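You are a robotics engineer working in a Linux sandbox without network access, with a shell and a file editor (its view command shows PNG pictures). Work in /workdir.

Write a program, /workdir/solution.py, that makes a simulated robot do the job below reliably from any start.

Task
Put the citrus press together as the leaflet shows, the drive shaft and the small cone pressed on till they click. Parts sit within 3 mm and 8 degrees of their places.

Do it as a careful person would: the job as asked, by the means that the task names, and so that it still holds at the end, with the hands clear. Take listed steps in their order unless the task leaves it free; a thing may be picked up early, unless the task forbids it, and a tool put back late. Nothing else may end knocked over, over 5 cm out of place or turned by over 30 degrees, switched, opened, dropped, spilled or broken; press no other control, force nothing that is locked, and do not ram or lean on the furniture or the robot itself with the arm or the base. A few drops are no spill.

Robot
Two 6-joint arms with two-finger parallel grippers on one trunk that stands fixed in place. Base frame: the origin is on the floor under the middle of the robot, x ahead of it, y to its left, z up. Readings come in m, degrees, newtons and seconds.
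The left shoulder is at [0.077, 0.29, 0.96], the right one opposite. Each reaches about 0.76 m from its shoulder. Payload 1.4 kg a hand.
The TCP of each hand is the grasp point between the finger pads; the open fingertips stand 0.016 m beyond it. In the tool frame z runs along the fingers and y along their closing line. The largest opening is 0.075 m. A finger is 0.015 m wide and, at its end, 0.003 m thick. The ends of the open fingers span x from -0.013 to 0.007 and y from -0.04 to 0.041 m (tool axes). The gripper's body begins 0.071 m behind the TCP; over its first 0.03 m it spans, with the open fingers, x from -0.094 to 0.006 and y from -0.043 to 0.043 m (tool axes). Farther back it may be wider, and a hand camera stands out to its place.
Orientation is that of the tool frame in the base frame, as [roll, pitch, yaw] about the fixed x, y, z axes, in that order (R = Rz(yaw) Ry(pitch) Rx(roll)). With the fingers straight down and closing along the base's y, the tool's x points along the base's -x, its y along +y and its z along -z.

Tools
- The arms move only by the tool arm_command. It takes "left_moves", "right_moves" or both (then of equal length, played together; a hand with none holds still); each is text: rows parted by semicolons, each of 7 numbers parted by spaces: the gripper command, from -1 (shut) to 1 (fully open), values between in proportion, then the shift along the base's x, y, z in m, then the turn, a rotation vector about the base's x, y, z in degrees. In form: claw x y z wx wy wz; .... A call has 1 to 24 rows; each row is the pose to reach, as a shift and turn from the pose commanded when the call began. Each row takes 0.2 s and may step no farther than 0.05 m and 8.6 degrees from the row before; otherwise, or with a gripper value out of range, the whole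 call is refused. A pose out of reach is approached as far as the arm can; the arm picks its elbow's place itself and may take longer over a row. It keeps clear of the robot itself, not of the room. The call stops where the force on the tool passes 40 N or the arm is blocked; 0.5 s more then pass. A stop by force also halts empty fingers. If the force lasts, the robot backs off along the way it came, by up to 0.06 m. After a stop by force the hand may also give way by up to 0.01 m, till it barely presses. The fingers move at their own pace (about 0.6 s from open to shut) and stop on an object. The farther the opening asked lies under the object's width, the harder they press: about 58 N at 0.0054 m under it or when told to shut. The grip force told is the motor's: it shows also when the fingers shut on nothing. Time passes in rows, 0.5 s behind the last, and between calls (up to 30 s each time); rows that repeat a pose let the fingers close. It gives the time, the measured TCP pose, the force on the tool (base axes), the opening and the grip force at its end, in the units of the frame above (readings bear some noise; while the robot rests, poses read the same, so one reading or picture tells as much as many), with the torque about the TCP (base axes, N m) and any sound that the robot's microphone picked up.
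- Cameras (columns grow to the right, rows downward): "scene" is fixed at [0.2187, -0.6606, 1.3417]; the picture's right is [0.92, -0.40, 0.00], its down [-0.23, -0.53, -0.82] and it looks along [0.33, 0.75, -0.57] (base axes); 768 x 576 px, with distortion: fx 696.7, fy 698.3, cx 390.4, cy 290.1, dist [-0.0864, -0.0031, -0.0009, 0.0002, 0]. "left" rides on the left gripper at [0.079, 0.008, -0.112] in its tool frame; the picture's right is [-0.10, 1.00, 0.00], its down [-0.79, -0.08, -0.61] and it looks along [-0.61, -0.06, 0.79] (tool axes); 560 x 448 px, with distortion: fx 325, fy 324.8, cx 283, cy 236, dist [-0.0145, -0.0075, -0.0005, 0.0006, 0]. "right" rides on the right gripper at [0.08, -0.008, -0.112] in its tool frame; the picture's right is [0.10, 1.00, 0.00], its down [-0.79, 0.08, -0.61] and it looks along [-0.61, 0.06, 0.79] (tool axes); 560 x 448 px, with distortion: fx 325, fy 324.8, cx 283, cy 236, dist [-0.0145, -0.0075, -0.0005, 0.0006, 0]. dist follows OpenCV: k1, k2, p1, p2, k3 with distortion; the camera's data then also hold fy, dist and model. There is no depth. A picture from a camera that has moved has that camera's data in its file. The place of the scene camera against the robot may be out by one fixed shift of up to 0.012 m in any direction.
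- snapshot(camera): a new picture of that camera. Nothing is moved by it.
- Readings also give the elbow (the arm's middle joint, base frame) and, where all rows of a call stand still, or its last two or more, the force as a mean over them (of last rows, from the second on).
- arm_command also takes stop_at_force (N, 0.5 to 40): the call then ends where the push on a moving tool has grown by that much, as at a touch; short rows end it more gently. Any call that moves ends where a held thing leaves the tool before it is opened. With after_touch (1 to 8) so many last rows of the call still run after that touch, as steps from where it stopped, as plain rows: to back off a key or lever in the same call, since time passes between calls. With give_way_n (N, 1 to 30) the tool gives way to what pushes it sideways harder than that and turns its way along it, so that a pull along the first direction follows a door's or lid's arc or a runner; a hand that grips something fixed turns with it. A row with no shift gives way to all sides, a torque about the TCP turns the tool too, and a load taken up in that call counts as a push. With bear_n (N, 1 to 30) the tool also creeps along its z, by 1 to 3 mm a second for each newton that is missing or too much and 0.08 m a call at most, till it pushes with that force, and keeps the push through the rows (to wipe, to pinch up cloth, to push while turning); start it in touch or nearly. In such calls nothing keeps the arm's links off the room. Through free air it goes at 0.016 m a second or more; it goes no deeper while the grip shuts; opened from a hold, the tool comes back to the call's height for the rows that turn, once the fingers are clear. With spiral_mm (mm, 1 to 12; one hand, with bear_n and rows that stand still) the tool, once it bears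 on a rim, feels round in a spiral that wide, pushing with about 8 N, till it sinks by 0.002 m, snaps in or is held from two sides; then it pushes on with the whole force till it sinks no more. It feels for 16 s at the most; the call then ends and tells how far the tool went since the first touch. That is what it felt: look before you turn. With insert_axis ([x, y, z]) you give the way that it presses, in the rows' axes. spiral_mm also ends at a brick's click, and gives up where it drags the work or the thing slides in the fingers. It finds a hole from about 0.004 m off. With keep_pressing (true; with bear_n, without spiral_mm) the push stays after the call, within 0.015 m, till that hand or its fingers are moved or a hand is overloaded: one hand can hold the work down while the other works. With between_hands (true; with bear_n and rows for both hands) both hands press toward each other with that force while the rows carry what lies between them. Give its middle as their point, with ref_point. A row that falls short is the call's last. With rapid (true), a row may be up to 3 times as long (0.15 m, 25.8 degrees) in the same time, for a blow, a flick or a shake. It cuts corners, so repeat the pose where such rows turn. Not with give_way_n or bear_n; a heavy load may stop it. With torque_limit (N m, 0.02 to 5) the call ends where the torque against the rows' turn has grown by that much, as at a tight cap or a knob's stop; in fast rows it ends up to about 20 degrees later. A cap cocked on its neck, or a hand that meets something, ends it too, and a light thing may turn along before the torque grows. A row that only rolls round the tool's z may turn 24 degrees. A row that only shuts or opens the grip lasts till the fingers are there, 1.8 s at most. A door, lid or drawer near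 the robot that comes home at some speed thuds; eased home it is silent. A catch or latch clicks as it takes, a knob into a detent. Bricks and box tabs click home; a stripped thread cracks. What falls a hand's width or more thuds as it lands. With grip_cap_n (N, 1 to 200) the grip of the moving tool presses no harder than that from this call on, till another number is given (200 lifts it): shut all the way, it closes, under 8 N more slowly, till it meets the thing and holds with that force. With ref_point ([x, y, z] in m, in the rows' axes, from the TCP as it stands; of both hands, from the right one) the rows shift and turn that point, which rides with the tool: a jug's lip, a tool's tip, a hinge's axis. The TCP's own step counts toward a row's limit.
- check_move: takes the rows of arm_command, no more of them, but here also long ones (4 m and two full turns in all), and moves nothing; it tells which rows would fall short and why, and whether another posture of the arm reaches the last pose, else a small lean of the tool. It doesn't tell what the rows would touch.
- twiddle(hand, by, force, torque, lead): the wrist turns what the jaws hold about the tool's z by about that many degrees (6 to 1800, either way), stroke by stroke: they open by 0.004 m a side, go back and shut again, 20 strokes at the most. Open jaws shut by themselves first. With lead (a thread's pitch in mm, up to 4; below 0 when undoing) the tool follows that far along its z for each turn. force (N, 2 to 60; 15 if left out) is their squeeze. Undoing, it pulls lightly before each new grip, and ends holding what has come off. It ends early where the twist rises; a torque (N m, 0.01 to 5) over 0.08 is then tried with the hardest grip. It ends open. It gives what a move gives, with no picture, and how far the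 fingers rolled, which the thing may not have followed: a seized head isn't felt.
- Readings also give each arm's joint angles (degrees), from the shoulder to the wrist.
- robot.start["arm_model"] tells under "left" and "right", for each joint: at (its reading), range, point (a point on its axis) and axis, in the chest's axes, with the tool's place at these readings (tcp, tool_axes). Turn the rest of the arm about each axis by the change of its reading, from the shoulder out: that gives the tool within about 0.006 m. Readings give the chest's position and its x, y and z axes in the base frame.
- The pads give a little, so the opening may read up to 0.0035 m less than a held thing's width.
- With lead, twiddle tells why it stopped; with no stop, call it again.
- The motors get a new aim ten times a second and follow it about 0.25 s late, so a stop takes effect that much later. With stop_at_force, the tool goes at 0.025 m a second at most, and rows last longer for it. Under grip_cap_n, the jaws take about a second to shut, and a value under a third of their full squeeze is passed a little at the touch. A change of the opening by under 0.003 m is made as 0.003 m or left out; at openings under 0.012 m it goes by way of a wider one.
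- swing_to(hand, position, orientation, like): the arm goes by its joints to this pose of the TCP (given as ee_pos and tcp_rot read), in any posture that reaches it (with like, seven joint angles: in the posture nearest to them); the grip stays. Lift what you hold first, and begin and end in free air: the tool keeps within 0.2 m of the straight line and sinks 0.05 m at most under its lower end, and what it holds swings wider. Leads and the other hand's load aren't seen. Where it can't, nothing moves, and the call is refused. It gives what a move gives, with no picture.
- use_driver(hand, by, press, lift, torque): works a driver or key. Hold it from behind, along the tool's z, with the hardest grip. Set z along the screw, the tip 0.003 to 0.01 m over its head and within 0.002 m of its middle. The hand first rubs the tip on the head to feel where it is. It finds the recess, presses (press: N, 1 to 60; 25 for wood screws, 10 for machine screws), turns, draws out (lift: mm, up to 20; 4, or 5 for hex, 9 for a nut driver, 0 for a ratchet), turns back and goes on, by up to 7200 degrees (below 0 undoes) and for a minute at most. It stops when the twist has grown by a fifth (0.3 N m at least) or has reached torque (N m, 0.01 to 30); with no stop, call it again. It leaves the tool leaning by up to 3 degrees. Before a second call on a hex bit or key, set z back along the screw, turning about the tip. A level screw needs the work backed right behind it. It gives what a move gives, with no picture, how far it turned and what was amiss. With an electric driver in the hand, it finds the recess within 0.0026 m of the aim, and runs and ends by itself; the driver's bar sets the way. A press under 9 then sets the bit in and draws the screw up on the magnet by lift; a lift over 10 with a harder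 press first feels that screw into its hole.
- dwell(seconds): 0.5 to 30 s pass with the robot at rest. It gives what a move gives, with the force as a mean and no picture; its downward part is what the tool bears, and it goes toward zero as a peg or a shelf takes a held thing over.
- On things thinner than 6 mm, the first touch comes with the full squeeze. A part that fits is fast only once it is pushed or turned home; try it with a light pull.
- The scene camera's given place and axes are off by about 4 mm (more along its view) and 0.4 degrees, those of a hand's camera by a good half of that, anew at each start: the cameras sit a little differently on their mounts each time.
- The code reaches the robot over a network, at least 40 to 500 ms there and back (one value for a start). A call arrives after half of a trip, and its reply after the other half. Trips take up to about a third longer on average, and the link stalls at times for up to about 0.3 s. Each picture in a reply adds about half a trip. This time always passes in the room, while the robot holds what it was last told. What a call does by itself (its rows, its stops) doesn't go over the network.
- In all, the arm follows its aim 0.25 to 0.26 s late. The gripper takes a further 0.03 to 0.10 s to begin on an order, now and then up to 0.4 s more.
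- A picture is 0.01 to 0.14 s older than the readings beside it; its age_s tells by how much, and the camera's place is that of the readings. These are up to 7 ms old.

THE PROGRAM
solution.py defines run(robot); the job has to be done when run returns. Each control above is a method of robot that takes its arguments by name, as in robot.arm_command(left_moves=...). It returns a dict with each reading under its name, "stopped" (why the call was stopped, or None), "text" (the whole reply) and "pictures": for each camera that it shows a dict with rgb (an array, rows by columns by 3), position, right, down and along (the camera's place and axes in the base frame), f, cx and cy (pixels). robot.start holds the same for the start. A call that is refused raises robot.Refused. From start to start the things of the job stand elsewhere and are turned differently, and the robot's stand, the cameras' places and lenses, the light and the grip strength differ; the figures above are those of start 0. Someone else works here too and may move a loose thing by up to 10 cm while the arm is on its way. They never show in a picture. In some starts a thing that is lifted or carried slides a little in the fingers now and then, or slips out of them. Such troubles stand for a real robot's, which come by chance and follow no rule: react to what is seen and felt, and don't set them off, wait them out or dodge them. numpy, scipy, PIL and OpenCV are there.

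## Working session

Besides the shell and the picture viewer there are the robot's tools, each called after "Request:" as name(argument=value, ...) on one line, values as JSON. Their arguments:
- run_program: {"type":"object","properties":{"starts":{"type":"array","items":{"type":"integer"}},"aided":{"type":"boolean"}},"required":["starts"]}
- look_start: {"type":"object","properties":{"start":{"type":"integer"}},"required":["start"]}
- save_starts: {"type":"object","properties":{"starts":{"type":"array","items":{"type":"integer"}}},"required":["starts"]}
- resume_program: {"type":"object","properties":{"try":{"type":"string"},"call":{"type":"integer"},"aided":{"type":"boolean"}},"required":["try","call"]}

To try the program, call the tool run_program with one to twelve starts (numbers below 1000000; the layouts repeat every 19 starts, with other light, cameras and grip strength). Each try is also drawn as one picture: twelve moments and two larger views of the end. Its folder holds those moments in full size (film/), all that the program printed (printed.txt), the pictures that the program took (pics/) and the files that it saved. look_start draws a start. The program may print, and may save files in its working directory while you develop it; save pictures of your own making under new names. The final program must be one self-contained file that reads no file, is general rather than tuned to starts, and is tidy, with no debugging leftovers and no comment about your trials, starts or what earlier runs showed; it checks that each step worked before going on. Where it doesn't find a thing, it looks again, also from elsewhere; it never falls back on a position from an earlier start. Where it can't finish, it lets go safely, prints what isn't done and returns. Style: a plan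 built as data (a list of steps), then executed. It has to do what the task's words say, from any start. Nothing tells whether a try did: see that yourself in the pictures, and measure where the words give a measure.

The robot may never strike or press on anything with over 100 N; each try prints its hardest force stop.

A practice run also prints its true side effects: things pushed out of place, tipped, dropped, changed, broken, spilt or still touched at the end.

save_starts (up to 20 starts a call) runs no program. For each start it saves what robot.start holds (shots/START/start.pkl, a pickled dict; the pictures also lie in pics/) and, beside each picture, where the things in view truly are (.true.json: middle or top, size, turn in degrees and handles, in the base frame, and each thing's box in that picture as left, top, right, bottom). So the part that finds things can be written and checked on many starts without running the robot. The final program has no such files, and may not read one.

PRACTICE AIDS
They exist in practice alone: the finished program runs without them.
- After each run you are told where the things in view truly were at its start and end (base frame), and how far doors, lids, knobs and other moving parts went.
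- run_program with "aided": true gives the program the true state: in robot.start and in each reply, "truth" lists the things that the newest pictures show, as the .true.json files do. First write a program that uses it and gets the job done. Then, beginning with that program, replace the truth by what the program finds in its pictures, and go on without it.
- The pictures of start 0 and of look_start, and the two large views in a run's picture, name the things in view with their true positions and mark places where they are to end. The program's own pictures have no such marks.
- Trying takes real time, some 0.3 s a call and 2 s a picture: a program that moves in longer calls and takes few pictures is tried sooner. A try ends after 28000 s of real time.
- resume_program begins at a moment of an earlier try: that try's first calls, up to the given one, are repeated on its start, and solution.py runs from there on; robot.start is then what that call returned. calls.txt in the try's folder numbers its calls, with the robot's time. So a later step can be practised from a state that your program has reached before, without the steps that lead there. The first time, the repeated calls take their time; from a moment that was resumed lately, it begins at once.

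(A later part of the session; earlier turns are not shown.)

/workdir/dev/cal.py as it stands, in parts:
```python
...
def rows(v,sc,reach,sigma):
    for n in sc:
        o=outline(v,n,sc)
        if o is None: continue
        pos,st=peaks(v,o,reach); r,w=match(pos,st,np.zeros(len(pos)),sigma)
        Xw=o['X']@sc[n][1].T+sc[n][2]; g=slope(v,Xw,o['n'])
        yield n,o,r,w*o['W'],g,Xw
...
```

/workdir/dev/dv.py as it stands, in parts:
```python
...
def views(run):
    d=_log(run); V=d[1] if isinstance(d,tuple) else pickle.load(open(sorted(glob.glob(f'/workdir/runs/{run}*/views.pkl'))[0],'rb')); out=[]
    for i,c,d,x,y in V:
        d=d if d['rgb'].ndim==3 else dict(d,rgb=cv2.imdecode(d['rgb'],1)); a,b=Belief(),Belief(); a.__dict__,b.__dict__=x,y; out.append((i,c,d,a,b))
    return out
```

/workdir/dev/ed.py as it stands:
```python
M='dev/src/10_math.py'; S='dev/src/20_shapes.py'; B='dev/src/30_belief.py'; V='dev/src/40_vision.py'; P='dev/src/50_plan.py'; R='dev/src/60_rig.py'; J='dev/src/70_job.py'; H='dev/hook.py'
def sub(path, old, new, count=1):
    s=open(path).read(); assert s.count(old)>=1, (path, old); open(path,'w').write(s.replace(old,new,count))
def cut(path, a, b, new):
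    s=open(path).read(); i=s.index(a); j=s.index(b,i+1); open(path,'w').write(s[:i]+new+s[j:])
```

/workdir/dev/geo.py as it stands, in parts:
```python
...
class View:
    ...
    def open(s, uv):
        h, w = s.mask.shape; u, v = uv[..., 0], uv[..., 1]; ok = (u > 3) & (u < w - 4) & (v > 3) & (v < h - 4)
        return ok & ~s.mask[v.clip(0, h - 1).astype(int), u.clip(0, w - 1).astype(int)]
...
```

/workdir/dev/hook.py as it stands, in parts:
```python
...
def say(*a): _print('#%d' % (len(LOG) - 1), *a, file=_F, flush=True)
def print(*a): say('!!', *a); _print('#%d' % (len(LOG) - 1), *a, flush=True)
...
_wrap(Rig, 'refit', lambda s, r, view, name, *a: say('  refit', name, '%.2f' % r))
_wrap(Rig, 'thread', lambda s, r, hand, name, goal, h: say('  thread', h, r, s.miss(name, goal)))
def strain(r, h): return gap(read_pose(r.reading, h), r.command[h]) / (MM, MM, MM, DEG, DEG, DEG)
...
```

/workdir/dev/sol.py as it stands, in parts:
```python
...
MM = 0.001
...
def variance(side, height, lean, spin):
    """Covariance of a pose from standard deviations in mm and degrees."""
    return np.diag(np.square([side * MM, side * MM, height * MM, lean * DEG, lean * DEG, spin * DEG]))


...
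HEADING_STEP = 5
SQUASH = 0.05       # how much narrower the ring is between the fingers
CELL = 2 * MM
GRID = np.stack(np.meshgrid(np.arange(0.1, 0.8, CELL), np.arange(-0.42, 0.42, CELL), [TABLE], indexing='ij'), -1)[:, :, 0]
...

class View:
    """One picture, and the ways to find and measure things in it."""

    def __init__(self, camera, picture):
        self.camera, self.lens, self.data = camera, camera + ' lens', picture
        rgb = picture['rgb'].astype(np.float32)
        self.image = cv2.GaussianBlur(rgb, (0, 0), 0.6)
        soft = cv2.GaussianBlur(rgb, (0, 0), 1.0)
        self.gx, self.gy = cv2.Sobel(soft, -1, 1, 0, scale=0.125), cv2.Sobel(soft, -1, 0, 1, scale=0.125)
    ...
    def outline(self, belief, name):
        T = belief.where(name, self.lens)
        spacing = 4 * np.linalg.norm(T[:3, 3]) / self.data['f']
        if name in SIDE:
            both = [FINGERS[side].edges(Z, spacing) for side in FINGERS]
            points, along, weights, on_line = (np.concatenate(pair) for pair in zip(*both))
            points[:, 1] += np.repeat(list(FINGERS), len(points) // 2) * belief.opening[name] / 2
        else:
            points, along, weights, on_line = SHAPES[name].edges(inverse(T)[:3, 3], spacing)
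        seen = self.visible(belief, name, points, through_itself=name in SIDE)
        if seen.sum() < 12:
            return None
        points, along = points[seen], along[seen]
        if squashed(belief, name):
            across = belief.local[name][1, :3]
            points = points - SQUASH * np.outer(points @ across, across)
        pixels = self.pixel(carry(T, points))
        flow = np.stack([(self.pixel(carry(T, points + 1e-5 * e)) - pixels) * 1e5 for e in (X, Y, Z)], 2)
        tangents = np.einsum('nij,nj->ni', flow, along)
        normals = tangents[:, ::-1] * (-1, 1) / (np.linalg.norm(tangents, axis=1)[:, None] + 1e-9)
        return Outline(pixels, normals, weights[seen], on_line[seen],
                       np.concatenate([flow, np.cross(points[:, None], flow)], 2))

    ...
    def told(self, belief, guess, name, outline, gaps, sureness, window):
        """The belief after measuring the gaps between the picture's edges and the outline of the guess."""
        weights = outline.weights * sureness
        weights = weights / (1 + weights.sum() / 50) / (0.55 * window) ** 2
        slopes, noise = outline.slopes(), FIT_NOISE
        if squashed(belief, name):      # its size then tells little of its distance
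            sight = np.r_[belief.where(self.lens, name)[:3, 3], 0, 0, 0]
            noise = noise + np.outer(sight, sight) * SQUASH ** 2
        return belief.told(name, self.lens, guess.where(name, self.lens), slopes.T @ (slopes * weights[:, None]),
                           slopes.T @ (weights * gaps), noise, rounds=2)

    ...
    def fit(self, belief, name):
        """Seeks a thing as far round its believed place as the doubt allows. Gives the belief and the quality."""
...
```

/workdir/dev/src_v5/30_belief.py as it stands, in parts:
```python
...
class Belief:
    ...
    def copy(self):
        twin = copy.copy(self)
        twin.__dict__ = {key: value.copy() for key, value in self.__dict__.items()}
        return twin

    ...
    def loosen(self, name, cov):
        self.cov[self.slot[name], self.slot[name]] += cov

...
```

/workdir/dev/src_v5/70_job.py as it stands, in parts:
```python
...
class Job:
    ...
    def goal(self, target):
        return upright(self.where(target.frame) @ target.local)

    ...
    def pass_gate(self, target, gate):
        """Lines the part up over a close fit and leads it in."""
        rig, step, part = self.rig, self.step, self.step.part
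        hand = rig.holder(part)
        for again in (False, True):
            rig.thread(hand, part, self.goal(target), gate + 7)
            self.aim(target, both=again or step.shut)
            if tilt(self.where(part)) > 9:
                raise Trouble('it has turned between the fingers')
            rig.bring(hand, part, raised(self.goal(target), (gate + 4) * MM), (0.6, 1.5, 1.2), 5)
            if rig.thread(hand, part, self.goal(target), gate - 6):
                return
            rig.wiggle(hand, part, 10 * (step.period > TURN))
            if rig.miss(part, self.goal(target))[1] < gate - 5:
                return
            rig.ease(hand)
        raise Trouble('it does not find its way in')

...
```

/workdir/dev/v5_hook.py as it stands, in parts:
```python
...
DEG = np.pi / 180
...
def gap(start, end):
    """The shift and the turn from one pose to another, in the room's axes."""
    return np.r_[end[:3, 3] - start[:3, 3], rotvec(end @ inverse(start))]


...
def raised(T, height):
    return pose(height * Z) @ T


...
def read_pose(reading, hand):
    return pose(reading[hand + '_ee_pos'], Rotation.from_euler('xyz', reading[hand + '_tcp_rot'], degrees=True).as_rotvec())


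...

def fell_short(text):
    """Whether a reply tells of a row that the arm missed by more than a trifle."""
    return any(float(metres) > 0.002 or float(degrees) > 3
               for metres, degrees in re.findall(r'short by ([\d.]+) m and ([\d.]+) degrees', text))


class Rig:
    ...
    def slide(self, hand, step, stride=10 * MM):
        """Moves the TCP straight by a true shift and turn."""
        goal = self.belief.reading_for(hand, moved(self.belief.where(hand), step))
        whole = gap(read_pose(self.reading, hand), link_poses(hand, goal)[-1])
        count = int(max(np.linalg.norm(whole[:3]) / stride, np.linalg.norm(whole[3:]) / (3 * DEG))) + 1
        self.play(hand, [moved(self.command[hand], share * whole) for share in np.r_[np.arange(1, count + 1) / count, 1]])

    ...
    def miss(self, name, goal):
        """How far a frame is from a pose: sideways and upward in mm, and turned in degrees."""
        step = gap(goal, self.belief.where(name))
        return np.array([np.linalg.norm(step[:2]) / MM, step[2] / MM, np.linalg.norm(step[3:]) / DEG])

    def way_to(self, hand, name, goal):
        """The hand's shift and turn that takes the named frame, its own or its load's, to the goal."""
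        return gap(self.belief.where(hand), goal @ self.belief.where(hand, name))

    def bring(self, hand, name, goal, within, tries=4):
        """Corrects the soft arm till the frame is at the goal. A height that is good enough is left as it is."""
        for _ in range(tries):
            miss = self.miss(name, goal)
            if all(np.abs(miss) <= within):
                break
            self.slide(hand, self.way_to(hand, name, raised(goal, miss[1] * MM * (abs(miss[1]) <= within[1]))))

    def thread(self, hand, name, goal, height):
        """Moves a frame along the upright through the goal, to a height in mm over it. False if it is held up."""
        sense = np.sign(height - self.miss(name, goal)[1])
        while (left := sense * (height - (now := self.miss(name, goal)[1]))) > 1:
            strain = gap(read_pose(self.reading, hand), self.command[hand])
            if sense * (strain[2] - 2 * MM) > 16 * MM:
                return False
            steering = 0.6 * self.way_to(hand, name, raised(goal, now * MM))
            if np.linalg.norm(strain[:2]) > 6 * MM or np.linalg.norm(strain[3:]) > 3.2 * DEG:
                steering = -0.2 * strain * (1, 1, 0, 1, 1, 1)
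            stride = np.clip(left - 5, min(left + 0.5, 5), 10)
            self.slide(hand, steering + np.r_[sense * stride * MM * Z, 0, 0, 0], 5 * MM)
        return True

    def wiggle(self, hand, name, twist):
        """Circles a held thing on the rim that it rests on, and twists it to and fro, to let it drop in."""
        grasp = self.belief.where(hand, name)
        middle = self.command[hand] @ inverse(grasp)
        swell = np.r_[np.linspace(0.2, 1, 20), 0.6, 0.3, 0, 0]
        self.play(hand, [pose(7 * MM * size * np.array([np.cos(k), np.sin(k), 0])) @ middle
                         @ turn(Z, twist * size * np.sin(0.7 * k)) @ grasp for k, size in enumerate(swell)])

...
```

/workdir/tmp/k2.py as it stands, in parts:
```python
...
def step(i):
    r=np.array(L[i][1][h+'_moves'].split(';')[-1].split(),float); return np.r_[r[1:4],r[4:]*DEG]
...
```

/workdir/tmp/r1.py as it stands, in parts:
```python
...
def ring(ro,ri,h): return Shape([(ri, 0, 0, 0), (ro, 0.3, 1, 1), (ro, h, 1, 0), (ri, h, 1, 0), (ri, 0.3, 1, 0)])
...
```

```bash
cd /workdir
cat > tmp/e3.py <<'E'
import sys; sys.path.insert(0,'dev')
from ed import *
V='dev/src/30_belief.py' if 'class View' in open('dev/src/30_belief.py').read() else V
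sub(V,"            points = points - SQUASH * np.outer(points @ across, across)\n",
"            squash = max(0, 1 - belief.opening[belief.parent[name]] / ROUND_RING)\n            points = points - squash * np.outer(points @ across, across)\n")
sub(V,"np.outer(sight, sight) * SQUASH ** 2","np.outer(0.05 * sight, 0.05 * sight)")
sub(V,"SQUASH = 0.05       # how much narrower the ring is between the fingers\n","ROUND_RING = 29.3 * MM      # the opening under which the fingers squash the ring\n")
E
python tmp/e3.py; dev/build.sh dev/hook.py; cat > tmp/r5.py <<'E'
import sys; sys.path.insert(0,'/workdir/dev')
from dv import *
import sol
N='seal ring'; rows=[]
for s in (22,25,30,35,38,40,43,46,48,50,56,65):
    k=0
    for i,c,d,x,y in views('017_start%d'%s):
        if y.parent.get(N)==c and k<4:
            k+=1
            if k<3: continue
            v=View(c,d); b=y.copy(); b.loosen(N,variance(1,1,1,1)); r=[y.opening[c]*1000]
            for w in (0.001,27.5,28.5,29.3,30.1):
                sol.ROUND_RING=w*MM; r.append(v.fit(b,N)[1])
            rows.append(r)
a=np.array(rows); a=a[a[:,0].argsort()]
np.set_printoptions(precision=2)
for part in np.array_split(a,6): print(part.mean(0))
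E
python tmp/r5.py
```

```text
[26.3   0.68  0.72  0.78  0.88  0.89]
[27.22  0.71  0.72  0.75  0.86  0.92]
[27.38  0.66  0.67  0.67  0.76  0.82]
[28.45  0.82  0.82  0.83  0.86  0.81]
[28.92  0.77  0.77  0.77  0.8   0.77]
[29.15  0.84  0.84  0.84  0.85  0.82]
```

```bash
cd /workdir; cat > tmp/e4.py <<'E'
import sys; sys.path.insert(0,'dev')
from ed import *
V='dev/src/30_belief.py' if 'class View' in open('dev/src/30_belief.py').read() else V
sub(V,"ROUND_RING = 29.3","ROUND_RING = 29.7")
cut(R,'    def thread(','    def wiggle(','''    def strain(self, hand):
        """How far the command lies beyond where the hand has got to."""
        return gap(read_pose(self.reading, hand), self.command[hand])

    def thread(self, hand, name, goal, height, stride=10, patience=14):
        """Moves a frame along the upright through the goal, to a height over it (all in mm).

        Gives False if it is held up, with the command farther ahead than the patience allows.
        """
        sense = np.sign(height - self.miss(name, goal)[1])
        while (left := sense * (height - (now := self.miss(name, goal)[1]))) > 1:
            strain = self.strain(hand)
            if sense * strain[2] / MM > patience + 4 * (sense > 0):
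                return False
            steering = 0.6 * self.way_to(hand, name, raised(goal, now * MM))
            if np.linalg.norm(strain[:2]) > 6 * MM or np.linalg.norm(strain[3:]) > 3.2 * DEG:
                steering = -0.2 * strain * (1, 1, 0, 1, 1, 1)
            advance = min(max(left - 5, min(left + 0.5, 5)), stride)
            self.slide(hand, steering + np.r_[sense * advance * MM * Z, 0, 0, 0], 5 * MM)
        return True

    def glide(self, hand, name, goal, gate, gently):
        """Leads a frame into a close fit at the height gate. Gives False if it is held up.

        A joint that starts from rest sticks and throws the tool aside, so the fit is met on the
        move, after a run-up in which the aim settles.
        """
        for again in range(3):
            if again:
                self.thread(hand, name, goal, gate + RUN_UP)
            self.thread(hand, name, goal, gate + 3, 3)
            if all(self.miss(name, goal)[[0, 2]] < (0.6, 1.2)):
                break
        patience = np.clip(4 - self.strain(hand)[2] / MM, 7, 12) if gently else 14
        return self.thread(hand, name, goal, gate - 6, 3 if gently else 4, patience)

''')
sub(R,"def fell_short(","RUN_UP = 14     # mm\n\n\ndef fell_short(")
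sub(J,"rig.thread(hand, part, self.goal(target), gate + 7)","rig.thread(hand, part, self.goal(target), gate + RUN_UP)")
sub(J,'''            rig.bring(hand, part, raised(self.goal(target), (gate + 4) * MM), (0.6, 1.5, 1.2), 5)
            if rig.thread(hand, part, self.goal(target), gate - 6):
''','''            if rig.glide(hand, part, self.goal(target), gate, gently=step.shut):
''')
sub(H,"lambda s, r, hand, name, goal, h: say('  thread', h, r, s.miss(name, goal))","lambda s, r, hand, name, goal, h, *a: say('  thread', round(h, 1), r, s.miss(name, goal), 'z%.0f' % (s.strain(hand)[2] / MM))")
E
python tmp/e4.py; dev/build.sh dev/hook.py; grep -n "def put" -A16 dev/src/70_job.py | head -20; sed -n '/!! seal ring: there is no free/,+3p' runs/017_start65/detail.txt | cut -c1-160 | head -5; grep -E "PICK|!!" runs/017_start65/detail.txt runs/017_start46/detail.txt | cut -c1-150
```

```text
330:    def put(self, target):
331-        """Carries the held part to the target, seats it and lets go."""
332-        rig, step = self.rig, self.step
333-        hand = rig.holder(step.part)
334-        self.park(OTHER[hand])
335-        hover = raised(self.goal(target), self.headroom(target))
336-        rig.travel(hand, rig.belief.reading_for(hand, hover @ self.where(hand, step.part)))
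337-        self.aim(target)
338-        rig.bring(hand, step.part, raised(self.goal(target), self.headroom(target)), (2, 5, 2), 3)
339-        rig.clicked = False
340-        for gate in target.gates:
341-            self.pass_gate(target, gate)
342-        self.push_home(target)
343-        spin = heading(inverse(self.goal(target)) @ self.where(step.part))
344-        doubt = variance(0.5, 2, 2, 3) if target.frame else variance(2.5, 0.2, 0.1, 3)
345-        rig.belief.put(step.part, target.frame, target.local @ turn(Z, spin), doubt)
346-        rig.set_fingers(hand, open_width(step))
#47 !! seal ring: there is no free way for the right arm
#47 PICK seal ring right cost 9.8 yaw -30 lean 35 stop None
#47 !! seal ring: there is no free way for the right arm
#47 PICK wiper left cost 9.9 yaw -66 lean 22 stop (array([374.,  50.]), 90)
runs/017_start65/detail.txt:#6 PICK drive shaft left cost 3.6 yaw -47 lean 14 stop None
runs/017_start65/detail.txt:#45 PICK seal ring right cost 8.4 yaw -30 lean 35 stop None
runs/017_start65/detail.txt:#47 !! seal ring: there is no free way for the right arm
runs/017_start65/detail.txt:#47 PICK seal ring right cost 9.8 yaw -30 lean 35 stop None
runs/017_start65/detail.txt:#47 !! seal ring: there is no free way for the right arm
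runs/017_start65/detail.txt:#47 PICK wiper left cost 9.9 yaw -66 lean 22 stop (array([374.,  50.]), 90)
runs/017_start65/detail.txt:#69 PICK seal ring right cost 6.9 yaw 0 lean 35 stop None
runs/017_start65/detail.txt:#74 !! seal ring: it is not where it was
runs/017_start65/detail.txt:#81 PICK seal ring left cost 6.2 yaw 15 lean 28 stop None
runs/017_start65/detail.txt:#133 PICK jug left cost 1.7 yaw -54 lean 22 stop None
runs/017_start65/detail.txt:#172 PICK strainer right cost 1.5 yaw 14 lean 22 stop None
runs/017_start65/detail.txt:#210 PICK wiper left cost 2.1 yaw -44 lean 29 stop None
runs/017_start65/detail.txt:#249 PICK small cone right cost 3.5 yaw 74 lean 0 stop None
runs/017_start65/detail.txt:#284 PICK large cone right cost 4.8 yaw 60 lean 14 stop None
runs/017_start65/detail.txt:#317 PICK dust cover right cost 1.5 yaw 14 lean 22 stop None
runs/017_start65/detail.txt:#351 !! The citrus press is together.
runs/017_start46/detail.txt:#6 PICK drive shaft left cost 3.6 yaw -37 lean 14 stop None
runs/017_start46/detail.txt:#54 PICK wiper left cost 10.0 yaw -66 lean 22 stop (array([374.,  38.]), 90)
runs/017_start46/detail.txt:#57 !! seal ring: it is not where it was
runs/017_start46/detail.txt:#65 PICK seal ring right cost 6.8 yaw 0 lean 35 stop None
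runs/017_start46/detail.txt:#113 PICK jug left cost 1.8 yaw -39 lean 22 stop None
runs/017_start46/detail.txt:#154 PICK strainer right cost 1.5 yaw 14 lean 22 stop None
runs/017_start46/detail.txt:#196 PICK wiper right cost 2.2 yaw 113 lean 22 stop None
runs/017_start46/detail.txt:#233 PICK small cone right cost 3.9 yaw 74 lean 0 stop None
runs/017_start46/detail.txt:#278 PICK large cone right cost 5.3 yaw 74 lean 28 stop None
runs/017_start46/detail.txt:#317 PICK dust cover right cost 1.4 yaw 15 lean 22 stop None
runs/017_start46/detail.txt:#353 !! The citrus press is together.
```

```bash
cd /workdir; python -c "import ast;ast.parse(open('solution.py').read())"
```

```text
(no output)
```

Request:
run_program(starts=[58,60,61,62,64,66,68,70,71,72,74,75])

```text
start 58: the program ran to its end; ended at 627 s after 426 calls; force stops 0; side effects: none; picture: runs/018_start58/film.png
truly, at the start (base frame, m): citrus press base middle [0.49, 0.028, 0.772], turned -96.0 degrees; seal ring middle [0.273, 0.258, 0.745], turned 71.0 degrees; juice jug middle [0.529, 0.18, 0.766], turned 50.0 degrees; pulp strainer middle [0.53, -0.117, 0.752], turned -94.0 degrees; pulp wiper middle [0.391, 0.195, 0.753], turned 95.0 degrees; large cone middle [0.296, -0.065, 0.765], turned -112.0 degrees; dust cover middle [0.407, -0.114, 0.787], turned -92.0 degrees; drive shaft middle [0.306, 0.172, 0.79], turned -93.0 degrees; small cone middle [0.368, 0.061, 0.759], turned -53.0 degrees; shaft holder middle [0.306, 0.172, 0.751], turned -93.0 degrees; clear dome middle [0.485, 0.355, 0.782], turned -90.0 degrees; green jar lid middle [0.315, 0.43, 0.746], turned -90.0 degrees; leaflet middle [0.669, 0.035, 0.885], turned -90.0 degrees; red jar lid middle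 [0.315, 0.52, 0.746], turned -90.0 degrees
truly, at the end (base frame, m): citrus press base middle [0.49, 0.028, 0.772], turned -96.0 degrees; seal ring middle [0.49, 0.029, 0.795], turned 36.0 degrees; juice jug middle [0.489, 0.022, 0.816], turned -96.0 degrees; pulp strainer middle [0.489, 0.029, 0.847], turned -84.0 degrees; pulp wiper middle [0.49, 0.028, 0.855], turned 83.0 degrees; large cone middle [0.489, 0.028, 0.896], turned -87.0 degrees; dust cover middle [0.488, 0.029, 0.899], turned -82.0 degrees; green jar lid middle [0.315, 0.43, 0.746], turned -90.0 degrees; red jar lid middle [0.315, 0.52, 0.746], turned -90.0 degrees; orange jar lid middle [0.315, 0.61, 0.746], turned -90.0 degrees; clear dome middle [0.485, 0.355, 0.782], turned -90.0 degrees; yoghurt maker middle [0.48, 0.575, 0.766], turned -90.0 degrees; shaft holder middle [0.306, 0.171, 0.751], turned -93.0 degrees; blue yoghurt jar middle [0.46, 0.735, 0.773], turned -90.0 degrees; orange yoghurt jar middle [0.378, 0.78, 0.773], turned -90.0 degrees; leaflet middle [0.669, 0.575, 0.885], turned -90.0 degrees
#426 The citrus press is together.

start 60: the program ran to its end; ended at 635 s after 393 calls; force stops 0; side effects: none; picture: runs/018_start60/film.png
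truly, at the start (base frame, m): citrus press base middle [0.496, -0.029, 0.772], turned -80.0 degrees; seal ring middle [0.442, 0.177, 0.745], turned -169.0 degrees; juice jug middle [0.579, 0.13, 0.766], turned 50.0 degrees; pulp strainer middle [0.58, -0.16, 0.752], turned -90.0 degrees; pulp wiper middle [0.439, 0.101, 0.753], turned -81.0 degrees; large cone middle [0.335, -0.156, 0.765], turned 173.0 degrees; dust cover middle [0.447, -0.16, 0.787], turned -90.0 degrees; drive shaft middle [0.339, 0.166, 0.79], turned -81.0 degrees; small cone middle [0.333, -0.057, 0.759], turned -35.0 degrees; shaft holder middle [0.339, 0.166, 0.751], turned -81.0 degrees; green jar lid middle [0.365, 0.38, 0.746], turned -90.0 degrees; clear dome middle [0.535, 0.305, 0.782], turned -90.0 degrees; red jar lid middle [0.365, 0.47, 0.746], turned -90.0 degrees; leaflet middle [0.719, -0.015, 0.885], turned -90.0 degrees
truly, at the end (base frame, m): pulp strainer middle [0.496, -0.029, 0.847], turned -96.0 degrees; pulp wiper middle [0.496, -0.028, 0.855], turned -80.0 degrees; large cone middle [0.496, -0.028, 0.896], turned 168.0 degrees; dust cover middle [0.495, -0.03, 0.899], turned -80.0 degrees; drive shaft middle [0.496, -0.029, 0.836], turned -81.0 degrees; small cone middle [0.496, -0.029, 0.887], turned 10.0 degrees; red jar lid middle [0.365, 0.47, 0.746], turned -90.0 degrees; orange jar lid middle [0.365, 0.56, 0.746], turned -90.0 degrees; yoghurt maker middle [0.53, 0.525, 0.766], turned -90.0 degrees; clear dome middle [0.535, 0.305, 0.782], turned -90.0 degrees; orange yoghurt jar middle [0.428, 0.73, 0.773], turned -90.0 degrees; blue yoghurt jar middle [0.51, 0.685, 0.773], turned -90.0 degrees
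#393 The citrus press is together.

start 61: the program ran to its end; ended at 588 s after 396 calls; force stops 0; side effects: none; picture: runs/018_start61/film.png
truly, at the start (base frame, m): citrus press base middle [0.515, 0.027, 0.772], turned -88.0 degrees; seal ring middle [0.313, 0.173, 0.745], turned 157.0 degrees; juice jug middle [0.579, 0.18, 0.766], turned 50.0 degrees; pulp strainer middle [0.557, -0.11, 0.752], turned -91.0 degrees; pulp wiper middle [0.426, 0.158, 0.753], turned -65.0 degrees; large cone middle [0.395, 0.016, 0.765], turned -22.0 degrees; dust cover middle [0.437, -0.115, 0.787], turned -90.0 degrees; drive shaft middle [0.319, 0.099, 0.79], turned -100.0 degrees; small cone middle [0.324, -0.098, 0.759], turned -170.0 degrees; shaft holder middle [0.319, 0.099, 0.751], turned -100.0 degrees; green jar lid middle [0.365, 0.43, 0.746], turned -90.0 degrees; clear dome middle [0.535, 0.355, 0.782], turned -90.0 degrees
truly, at the end (base frame, m): juice jug middle [0.515, 0.021, 0.816], turned -88.0 degrees; pulp strainer middle [0.514, 0.027, 0.847], turned -104.0 degrees; large cone middle [0.515, 0.027, 0.896], turned -33.0 degrees; dust cover middle [0.515, 0.027, 0.899], turned -72.0 degrees; clear dome middle [0.535, 0.355, 0.782], turned -90.0 degrees; shaft holder middle [0.317, 0.1, 0.751], turned -100.0 degrees
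#396 The citrus press is together.

start 62: the program ran to its end; ended at 704 s after 441 calls; force stops 0; side effects: none; picture: runs/018_start62/film.png
truly, at the start (base frame, m): citrus press base middle [0.488, -0.124, 0.772], turned -91.0 degrees; seal ring middle [0.279, -0.154, 0.745], turned 49.0 degrees; juice jug middle [0.529, 0.03, 0.766], turned 50.0 degrees; pulp strainer middle [0.533, -0.259, 0.752], turned -90.0 degrees; pulp wiper middle [0.38, 0.031, 0.753], turned -73.0 degrees; large cone middle [0.36, -0.092, 0.765], turned 114.0 degrees; dust cover middle [0.377, -0.249, 0.787], turned -90.0 degrees; drive shaft middle [0.264, -0.061, 0.79], turned -95.0 degrees; small cone middle [0.31, 0.138, 0.759], turned 164.0 degrees; shaft holder middle [0.264, -0.061, 0.751], turned -95.0 degrees; green jar lid middle [0.315, 0.28, 0.746], turned -90.0 degrees; clear dome middle [0.485, 0.205, 0.782], turned -90.0 degrees; red jar lid middle [0.315, 0.37, 0.746], turned -90.0 degrees; leaflet middle [0.669, -0.115, 0.885], turned -90.0 degrees
truly, at the end (base frame, m): pulp strainer middle [0.488, -0.124, 0.847], turned -90.0 degrees; pulp wiper middle [0.488, -0.124, 0.855], turned -91.0 degrees; dust cover middle [0.487, -0.125, 0.899], turned -90.0 degrees; drive shaft middle [0.488, -0.124, 0.836], turned 176.0 degrees; small cone middle [0.488, -0.124, 0.887], turned 88.0 degrees; green jar lid middle [0.315, 0.28, 0.746], turned -90.0 degrees; yoghurt maker middle [0.48, 0.425, 0.766], turned -90.0 degrees; clear dome middle [0.485, 0.205, 0.782], turned -90.0 degrees; leaflet middle [0.669, 0.425, 0.885], turned -90.0 degrees
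#441 The citrus press is together.

start 64: the program ran to its end; ended at 810 s after 543 calls; force stops 0; side effects: none; picture: runs/018_start64/film.png
truly, at the start (base frame, m): citrus press base middle [0.431, -0.024, 0.772], turned -89.0 degrees; seal ring middle [0.207, -0.105, 0.745], turned 31.0 degrees; juice jug middle [0.479, 0.13, 0.766], turned 50.0 degrees; pulp strainer middle [0.468, -0.174, 0.752], turned -87.0 degrees; pulp wiper middle [0.335, 0.104, 0.753], turned -81.0 degrees; large cone middle [0.219, -0.185, 0.765], turned 6.0 degrees; dust cover middle [0.339, -0.158, 0.787], turned -85.0 degrees; drive shaft middle [0.235, 0.07, 0.79], turned -113.0 degrees; small cone middle [0.247, -0.028, 0.759], turned -5.0 degrees; shaft holder middle [0.235, 0.07, 0.751], turned -113.0 degrees; clear dome middle [0.435, 0.305, 0.782], turned -90.0 degrees; leaflet middle [0.619, -0.015, 0.885], turned -90.0 degrees; green jar lid middle [0.265, 0.38, 0.746], turned -90.0 degrees; red jar lid middle [0.265, 0.47, 0.746], turned -90.0 degrees
truly, at the end (base frame, m): citrus press base middle [0.431, -0.024, 0.772], turned -89.0 degrees; seal ring middle [0.431, -0.023, 0.795], turned 148.0 degrees; juice jug middle [0.431, -0.03, 0.816], turned -89.0 degrees; pulp strainer middle [0.43, -0.024, 0.847], turned -72.0 degrees; pulp wiper middle [0.431, -0.024, 0.855], turned -89.0 degrees; large cone middle [0.43, -0.024, 0.896], turned 110.0 degrees; dust cover middle [0.43, -0.025, 0.899], turned -84.0 degrees; drive shaft middle [0.431, -0.024, 0.836], turned -88.0 degrees; small cone middle [0.431, -0.024, 0.887], turned 2.0 degrees; red jar lid middle [0.265, 0.47, 0.746], turned -90.0 degrees; orange jar lid middle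 [0.265, 0.56, 0.746], turned -90.0 degrees; yoghurt maker middle [0.43, 0.525, 0.766], turned -90.0 degrees; clear dome middle [0.435, 0.305, 0.782], turned -90.0 degrees; blue yoghurt jar middle [0.41, 0.685, 0.773], turned -90.0 degrees; orange yoghurt jar middle [0.328, 0.73, 0.773], turned -90.0 degrees; leaflet middle [0.619, 0.525, 0.885], turned -90.0 degrees
#111 seal ring: it has turned between the fingers
#179 seal ring: it has turned between the fingers
#248 seal ring: it does not go home
#266 seal ring: it needs another grip
#543 The citrus press is together.

start 66: the program ran to its end; ended at 639 s after 444 calls; force stops 0; side effects: none; picture: runs/018_start66/film.png
truly, at the start (base frame, m): citrus press base middle [0.534, 0.026, 0.772], turned -89.0 degrees; seal ring middle [0.309, 0.046, 0.745], turned 35.0 degrees; juice jug middle [0.578, 0.178, 0.766], turned 46.0 degrees; pulp strainer middle [0.571, -0.104, 0.752], turned -91.0 degrees; pulp wiper middle [0.44, 0.187, 0.753], turned -91.0 degrees; large cone middle [0.326, -0.107, 0.765], turned 28.0 degrees; dust cover middle [0.446, -0.102, 0.787], turned -87.0 degrees; drive shaft middle [0.335, 0.205, 0.79], turned -109.0 degrees; small cone middle [0.379, 0.09, 0.759], turned -21.0 degrees; shaft holder middle [0.335, 0.205, 0.751], turned -109.0 degrees; clear dome middle [0.535, 0.355, 0.782], turned -90.0 degrees; green jar lid middle [0.365, 0.43, 0.746], turned -90.0 degrees; red jar lid middle [0.365, 0.52, 0.746], turned -90.0 degrees; leaflet middle [0.719, 0.035, 0.885], turned -90.0 degrees
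truly, at the end (base frame, m): citrus press base middle [0.534, 0.026, 0.772], turned -89.0 degrees; seal ring middle [0.533, 0.027, 0.795], turned -6.0 degrees; juice jug middle [0.533, 0.02, 0.816], turned -89.0 degrees; pulp strainer middle [0.534, 0.026, 0.847], turned -90.0 degrees; large cone middle [0.533, 0.027, 0.896], turned 58.0 degrees; dust cover middle [0.534, 0.026, 0.899], turned -72.0 degrees; drive shaft middle [0.534, 0.026, 0.836], turned -88.0 degrees; green jar lid middle [0.365, 0.43, 0.746], turned -90.0 degrees; shaft holder middle [0.334, 0.205, 0.751], turned -109.0 degrees; clear dome middle [0.535, 0.355, 0.782], turned -90.0 degrees
#444 The citrus press is together.

start 68: the program ran to its end; ended at 651 s after 433 calls; force stops 0; side effects: none; picture: runs/018_start68/film.png
truly, at the start (base frame, m): citrus press base middle [0.603, -0.026, 0.772], turned -96.0 degrees; seal ring middle [0.333, 0.182, 0.745], turned -53.0 degrees; juice jug middle [0.629, 0.13, 0.766], turned 50.0 degrees; pulp strainer middle [0.612, -0.17, 0.752], turned -89.0 degrees; pulp wiper middle [0.414, 0.239, 0.753], turned -92.0 degrees; large cone middle [0.369, -0.066, 0.765], turned -81.0 degrees; dust cover middle [0.472, -0.052, 0.787], turned -90.0 degrees; drive shaft middle [0.409, 0.11, 0.79], turned -103.0 degrees; small cone middle [0.484, -0.17, 0.759], turned -114.0 degrees; shaft holder middle [0.409, 0.11, 0.751], turned -103.0 degrees; green jar lid middle [0.415, 0.38, 0.746], turned -90.0 degrees; clear dome middle [0.585, 0.305, 0.782], turned -90.0 degrees; red jar lid middle [0.415, 0.47, 0.746], turned -90.0 degrees
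truly, at the end (base frame, m): citrus press base middle [0.603, -0.026, 0.772], turned -96.0 degrees; seal ring middle [0.602, -0.026, 0.795], turned -83.0 degrees; juice jug middle [0.601, -0.033, 0.816], turned -95.0 degrees; pulp strainer middle [0.602, -0.026, 0.847], turned -79.0 degrees; pulp wiper middle [0.603, -0.026, 0.855], turned -96.0 degrees; large cone middle [0.602, -0.026, 0.896], turned -102.0 degrees; dust cover middle [0.601, -0.026, 0.899], turned -96.0 degrees; drive shaft middle [0.603, -0.026, 0.836], turned -95.0 degrees; yoghurt maker middle [0.58, 0.525, 0.766], turned -90.0 degrees; clear dome middle [0.585, 0.305, 0.782], turned -90.0 degrees; orange yoghurt jar middle [0.478, 0.73, 0.773], turned -90.0 degrees; blue yoghurt jar middle [0.56, 0.685, 0.773], turned -90.0 degrees
#108 jug: it is not where it was
#114 jug: it is not where it was
#433 The citrus press is together.

start 70: the program ran to its end; ended at 739 s after 423 calls; force stops 0; side effects: none; picture: runs/018_start70/film.png
truly, at the start (base frame, m): citrus press base middle [0.417, -0.027, 0.772], turned -88.0 degrees; seal ring middle [0.326, -0.032, 0.745], turned -168.0 degrees; juice jug middle [0.479, 0.13, 0.766], turned 50.0 degrees; pulp strainer middle [0.467, -0.178, 0.752], turned 91.0 degrees; pulp wiper middle [0.274, 0.16, 0.753], turned -5.0 degrees; large cone middle [0.219, -0.178, 0.765], turned 81.0 degrees; dust cover middle [0.346, -0.16, 0.787], turned -91.0 degrees; drive shaft middle [0.278, 0.053, 0.79], turned -63.0 degrees; small cone middle [0.232, -0.031, 0.759], turned 98.0 degrees; shaft holder middle [0.278, 0.053, 0.751], turned -63.0 degrees; clear dome middle [0.435, 0.305, 0.782], turned -90.0 degrees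; green jar lid middle [0.265, 0.38, 0.746], turned -90.0 degrees; leaflet middle [0.619, -0.015, 0.885], turned -90.0 degrees; red jar lid middle [0.265, 0.47, 0.746], turned -90.0 degrees; yoghurt maker middle [0.43, 0.525, 0.766], turned -90.0 degrees
truly, at the end (base frame, m): citrus press base middle [0.417, -0.027, 0.772], turned -88.0 degrees; seal ring middle [0.417, -0.027, 0.795], turned 168.0 degrees; juice jug middle [0.417, -0.033, 0.816], turned -87.0 degrees; pulp strainer middle [0.417, -0.028, 0.847], turned 107.0 degrees; pulp wiper middle [0.417, -0.027, 0.855], turned -88.0 degrees; dust cover middle [0.418, -0.028, 0.899], turned -74.0 degrees; drive shaft middle [0.417, -0.027, 0.836], turned -89.0 degrees; small cone middle [0.417, -0.027, 0.887], turned -176.0 degrees; red jar lid middle [0.265, 0.47, 0.746], turned -90.0 degrees; green jar lid middle [0.265, 0.38, 0.746], turned -90.0 degrees; orange jar lid middle [0.265, 0.56, 0.746], turned -90.0 degrees; yoghurt maker middle [0.43, 0.525, 0.766], turned -90.0 degrees; clear dome middle [0.435, 0.305, 0.782], turned -90.0 degrees; leaflet middle [0.619, 0.525, 0.885], turned -90.0 degrees
#423 The citrus press is together.

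start 71: the program ran to its end; ended at 901 s after 632 calls; force stops 0; side effects: none; picture: runs/018_start71/film.png
truly, at the start (base frame, m): citrus press base middle [0.415, 0.085, 0.772], turned -90.0 degrees; seal ring middle [0.261, 0.318, 0.745], turned -6.0 degrees; juice jug middle [0.479, 0.23, 0.766], turned 50.0 degrees; pulp strainer middle [0.47, -0.047, 0.752], turned -99.0 degrees; pulp wiper middle [0.341, 0.202, 0.753], turned -89.0 degrees; large cone middle [0.217, -0.05, 0.765], turned -16.0 degrees; dust cover middle [0.331, -0.055, 0.787], turned 90.0 degrees; drive shaft middle [0.25, 0.193, 0.79], turned -106.0 degrees; small cone middle [0.287, 0.067, 0.759], turned -117.0 degrees; shaft holder middle [0.25, 0.193, 0.751], turned -106.0 degrees; clear dome middle [0.435, 0.405, 0.782], turned -90.0 degrees; green jar lid middle [0.265, 0.48, 0.746], turned -90.0 degrees; leaflet middle [0.619, 0.085, 0.885], turned -90.0 degrees; red jar lid middle [0.265, 0.57, 0.746], turned -90.0 degrees
truly, at the end (base frame, m): citrus press base middle [0.413, 0.081, 0.772], turned -86.0 degrees; seal ring middle [0.413, 0.082, 0.795], turned -52.0 degrees; juice jug middle [0.413, 0.075, 0.816], turned -86.0 degrees; pulp strainer middle [0.412, 0.082, 0.847], turned -80.0 degrees; pulp wiper middle [0.413, 0.081, 0.855], turned -86.0 degrees; large cone middle [0.412, 0.082, 0.896], turned -150.0 degrees; dust cover middle [0.411, 0.082, 0.899], turned 121.0 degrees; drive shaft middle [0.413, 0.081, 0.836], turned -88.0 degrees; green jar lid middle [0.265, 0.48, 0.746], turned -90.0 degrees; red jar lid middle [0.265, 0.57, 0.746], turned -90.0 degrees; clear dome middle [0.435, 0.405, 0.782], turned -90.0 degrees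; yoghurt maker middle [0.43, 0.625, 0.766], turned -90.0 degrees; shaft holder middle [0.249, 0.192, 0.751], turned -106.0 degrees; leaflet middle [0.619, 0.625, 0.885], turned -90.0 degrees; orange yoghurt jar middle [0.328, 0.83, 0.773], turned -90.0 degrees
#213 seal ring: it does not find its way in
#229 seal ring: it needs another grip
#448 small cone: it is not where it was
#465 small cone: the fingers missed it
#632 The citrus press is together.

start 72: the program ran to its end; ended at 620 s after 441 calls; force stops 0; side effects: none; picture: runs/018_start72/film.png
truly, at the start (base frame, m): citrus press base middle [0.485, -0.123, 0.772], turned -84.0 degrees; seal ring middle [0.308, -0.077, 0.745], turned -170.0 degrees; juice jug middle [0.529, 0.03, 0.766], turned 50.0 degrees; pulp strainer middle [0.53, -0.26, 0.752], turned -90.0 degrees; pulp wiper middle [0.389, -0.007, 0.753], turned -88.0 degrees; large cone middle [0.28, -0.266, 0.765], turned -48.0 degrees; dust cover middle [0.397, -0.26, 0.787], turned -90.0 degrees; drive shaft middle [0.293, 0.014, 0.79], turned -113.0 degrees; small cone middle [0.352, -0.158, 0.759], turned -9.0 degrees; shaft holder middle [0.293, 0.014, 0.751], turned -113.0 degrees; green jar lid middle [0.315, 0.28, 0.746], turned -90.0 degrees; clear dome middle [0.485, 0.205, 0.782], turned -90.0 degrees; leaflet middle [0.669, -0.115, 0.885], turned -90.0 degrees; red jar lid middle [0.315, 0.37, 0.746], turned -90.0 degrees
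truly, at the end (base frame, m): citrus press base middle [0.485, -0.123, 0.772], turned -84.0 degrees; juice jug middle [0.486, -0.129, 0.816], turned -84.0 degrees; pulp strainer middle [0.484, -0.123, 0.847], turned -99.0 degrees; pulp wiper middle [0.485, -0.123, 0.855], turned -84.0 degrees; dust cover middle [0.483, -0.124, 0.899], turned -84.0 degrees; drive shaft middle [0.485, -0.123, 0.836], turned -175.0 degrees; small cone middle [0.485, -0.123, 0.887], turned 5.0 degrees; red jar lid middle [0.315, 0.37, 0.746], turned -90.0 degrees; green jar lid middle [0.315, 0.28, 0.746], turned -90.0 degrees; leaflet middle [0.669, 0.425, 0.885], turned -90.0 degrees
#441 The citrus press is together.

start 74: the program ran to its end; ended at 582 s after 397 calls; force stops 0; side effects: none; picture: runs/018_start74/film.png
truly, at the start (base frame, m): citrus press base middle [0.395, -0.041, 0.772], turned 0.0 degrees; seal ring middle [0.498, -0.054, 0.745], turned 152.0 degrees; juice jug middle [0.529, 0.13, 0.766], turned 50.0 degrees; pulp strainer middle [0.525, -0.191, 0.752], turned 93.0 degrees; pulp wiper middle [0.363, 0.154, 0.753], turned -88.0 degrees; large cone middle [0.278, -0.173, 0.765], turned 135.0 degrees; dust cover middle [0.397, -0.16, 0.787], turned -90.0 degrees; drive shaft middle [0.267, 0.146, 0.79], turned -118.0 degrees; small cone middle [0.284, 0.044, 0.759], turned 51.0 degrees; shaft holder middle [0.267, 0.146, 0.751], turned -118.0 degrees; clear dome middle [0.485, 0.305, 0.782], turned -90.0 degrees; green jar lid middle [0.315, 0.38, 0.746], turned -90.0 degrees; leaflet middle [0.669, -0.015, 0.885], turned -90.0 degrees
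truly, at the end (base frame, m): citrus press base middle [0.395, -0.041, 0.772], turned 0.0 degrees; seal ring middle [0.394, -0.041, 0.795], turned 79.0 degrees; juice jug middle [0.401, -0.041, 0.816], turned 0.0 degrees; pulp strainer middle [0.394, -0.042, 0.847], turned 107.0 degrees; pulp wiper middle [0.395, -0.041, 0.855], turned -91.0 degrees; large cone middle [0.395, -0.04, 0.896], turned 149.0 degrees; dust cover middle [0.394, -0.042, 0.899], turned -75.0 degrees; drive shaft middle [0.395, -0.041, 0.836], turned 179.0 degrees; red jar lid middle [0.315, 0.47, 0.746], turned -90.0 degrees; green jar lid middle [0.315, 0.38, 0.746], turned -90.0 degrees; orange jar lid middle [0.315, 0.56, 0.746], turned -90.0 degrees; yoghurt maker middle [0.48, 0.525, 0.766], turned -90.0 degrees; clear dome middle [0.485, 0.305, 0.782], turned -90.0 degrees; orange yoghurt jar middle [0.378, 0.73, 0.773], turned -90.0 degrees; blue yoghurt jar middle [0.46, 0.685, 0.773], turned -90.0 degrees; shaft holder middle [0.267, 0.145, 0.751], turned -118.0 degrees
#29 drive shaft: the base is not where it was
#397 The citrus press is together.

start 75: the program ran to its end; ended at 703 s after 426 calls; force stops 0; side effects: none; picture: runs/018_start75/film.png
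truly, at the start (base frame, m): citrus press base middle [0.431, -0.087, 0.772], turned -91.0 degrees; seal ring middle [0.247, -0.152, 0.745], turned 65.0 degrees; juice jug middle [0.479, 0.08, 0.766], turned 50.0 degrees; pulp strainer middle [0.48, -0.21, 0.752], turned -90.0 degrees; pulp wiper middle [0.337, 0.043, 0.753], turned -86.0 degrees; large cone middle [0.243, -0.227, 0.765], turned 171.0 degrees; dust cover middle [0.35, -0.216, 0.787], turned -89.0 degrees; drive shaft middle [0.237, 0.088, 0.79], turned -97.0 degrees; small cone middle [0.27, -0.077, 0.759], turned -118.0 degrees; shaft holder middle [0.237, 0.088, 0.751], turned -97.0 degrees; clear dome middle [0.435, 0.255, 0.782], turned -90.0 degrees; leaflet middle [0.619, -0.065, 0.885], turned -90.0 degrees; green jar lid middle [0.265, 0.33, 0.746], turned -90.0 degrees; red jar lid middle [0.265, 0.42, 0.746], turned -90.0 degrees
truly, at the end (base frame, m): citrus press base middle [0.431, -0.087, 0.772], turned -91.0 degrees; seal ring middle [0.43, -0.087, 0.795], turned 126.0 degrees; juice jug middle [0.43, -0.094, 0.816], turned -92.0 degrees; pulp strainer middle [0.43, -0.088, 0.847], turned -61.0 degrees; pulp wiper middle [0.431, -0.087, 0.855], turned -92.0 degrees; large cone middle [0.431, -0.088, 0.896], turned 97.0 degrees; dust cover middle [0.43, -0.088, 0.899], turned -73.0 degrees; drive shaft middle [0.431, -0.087, 0.836], turned 176.0 degrees; small cone middle [0.431, -0.087, 0.887], turned 179.0 degrees; red jar lid middle [0.265, 0.42, 0.746], turned -90.0 degrees; orange jar lid middle [0.265, 0.51, 0.746], turned -90.0 degrees; green jar lid middle [0.265, 0.33, 0.746], turned -90.0 degrees; yoghurt maker middle [0.43, 0.475, 0.766], turned -90.0 degrees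; orange yoghurt jar middle [0.328, 0.68, 0.773], turned -90.0 degrees; blue yoghurt jar middle [0.41, 0.635, 0.773], turned -90.0 degrees; clear dome middle [0.435, 0.255, 0.782], turned -90.0 degrees
#120 jug: stopped in row 5 (left hand): the held thing left the tool; the commanded pose is now the measured one
#123 jug: it slipped out of the fingers
#426 The citrus press is together.
```

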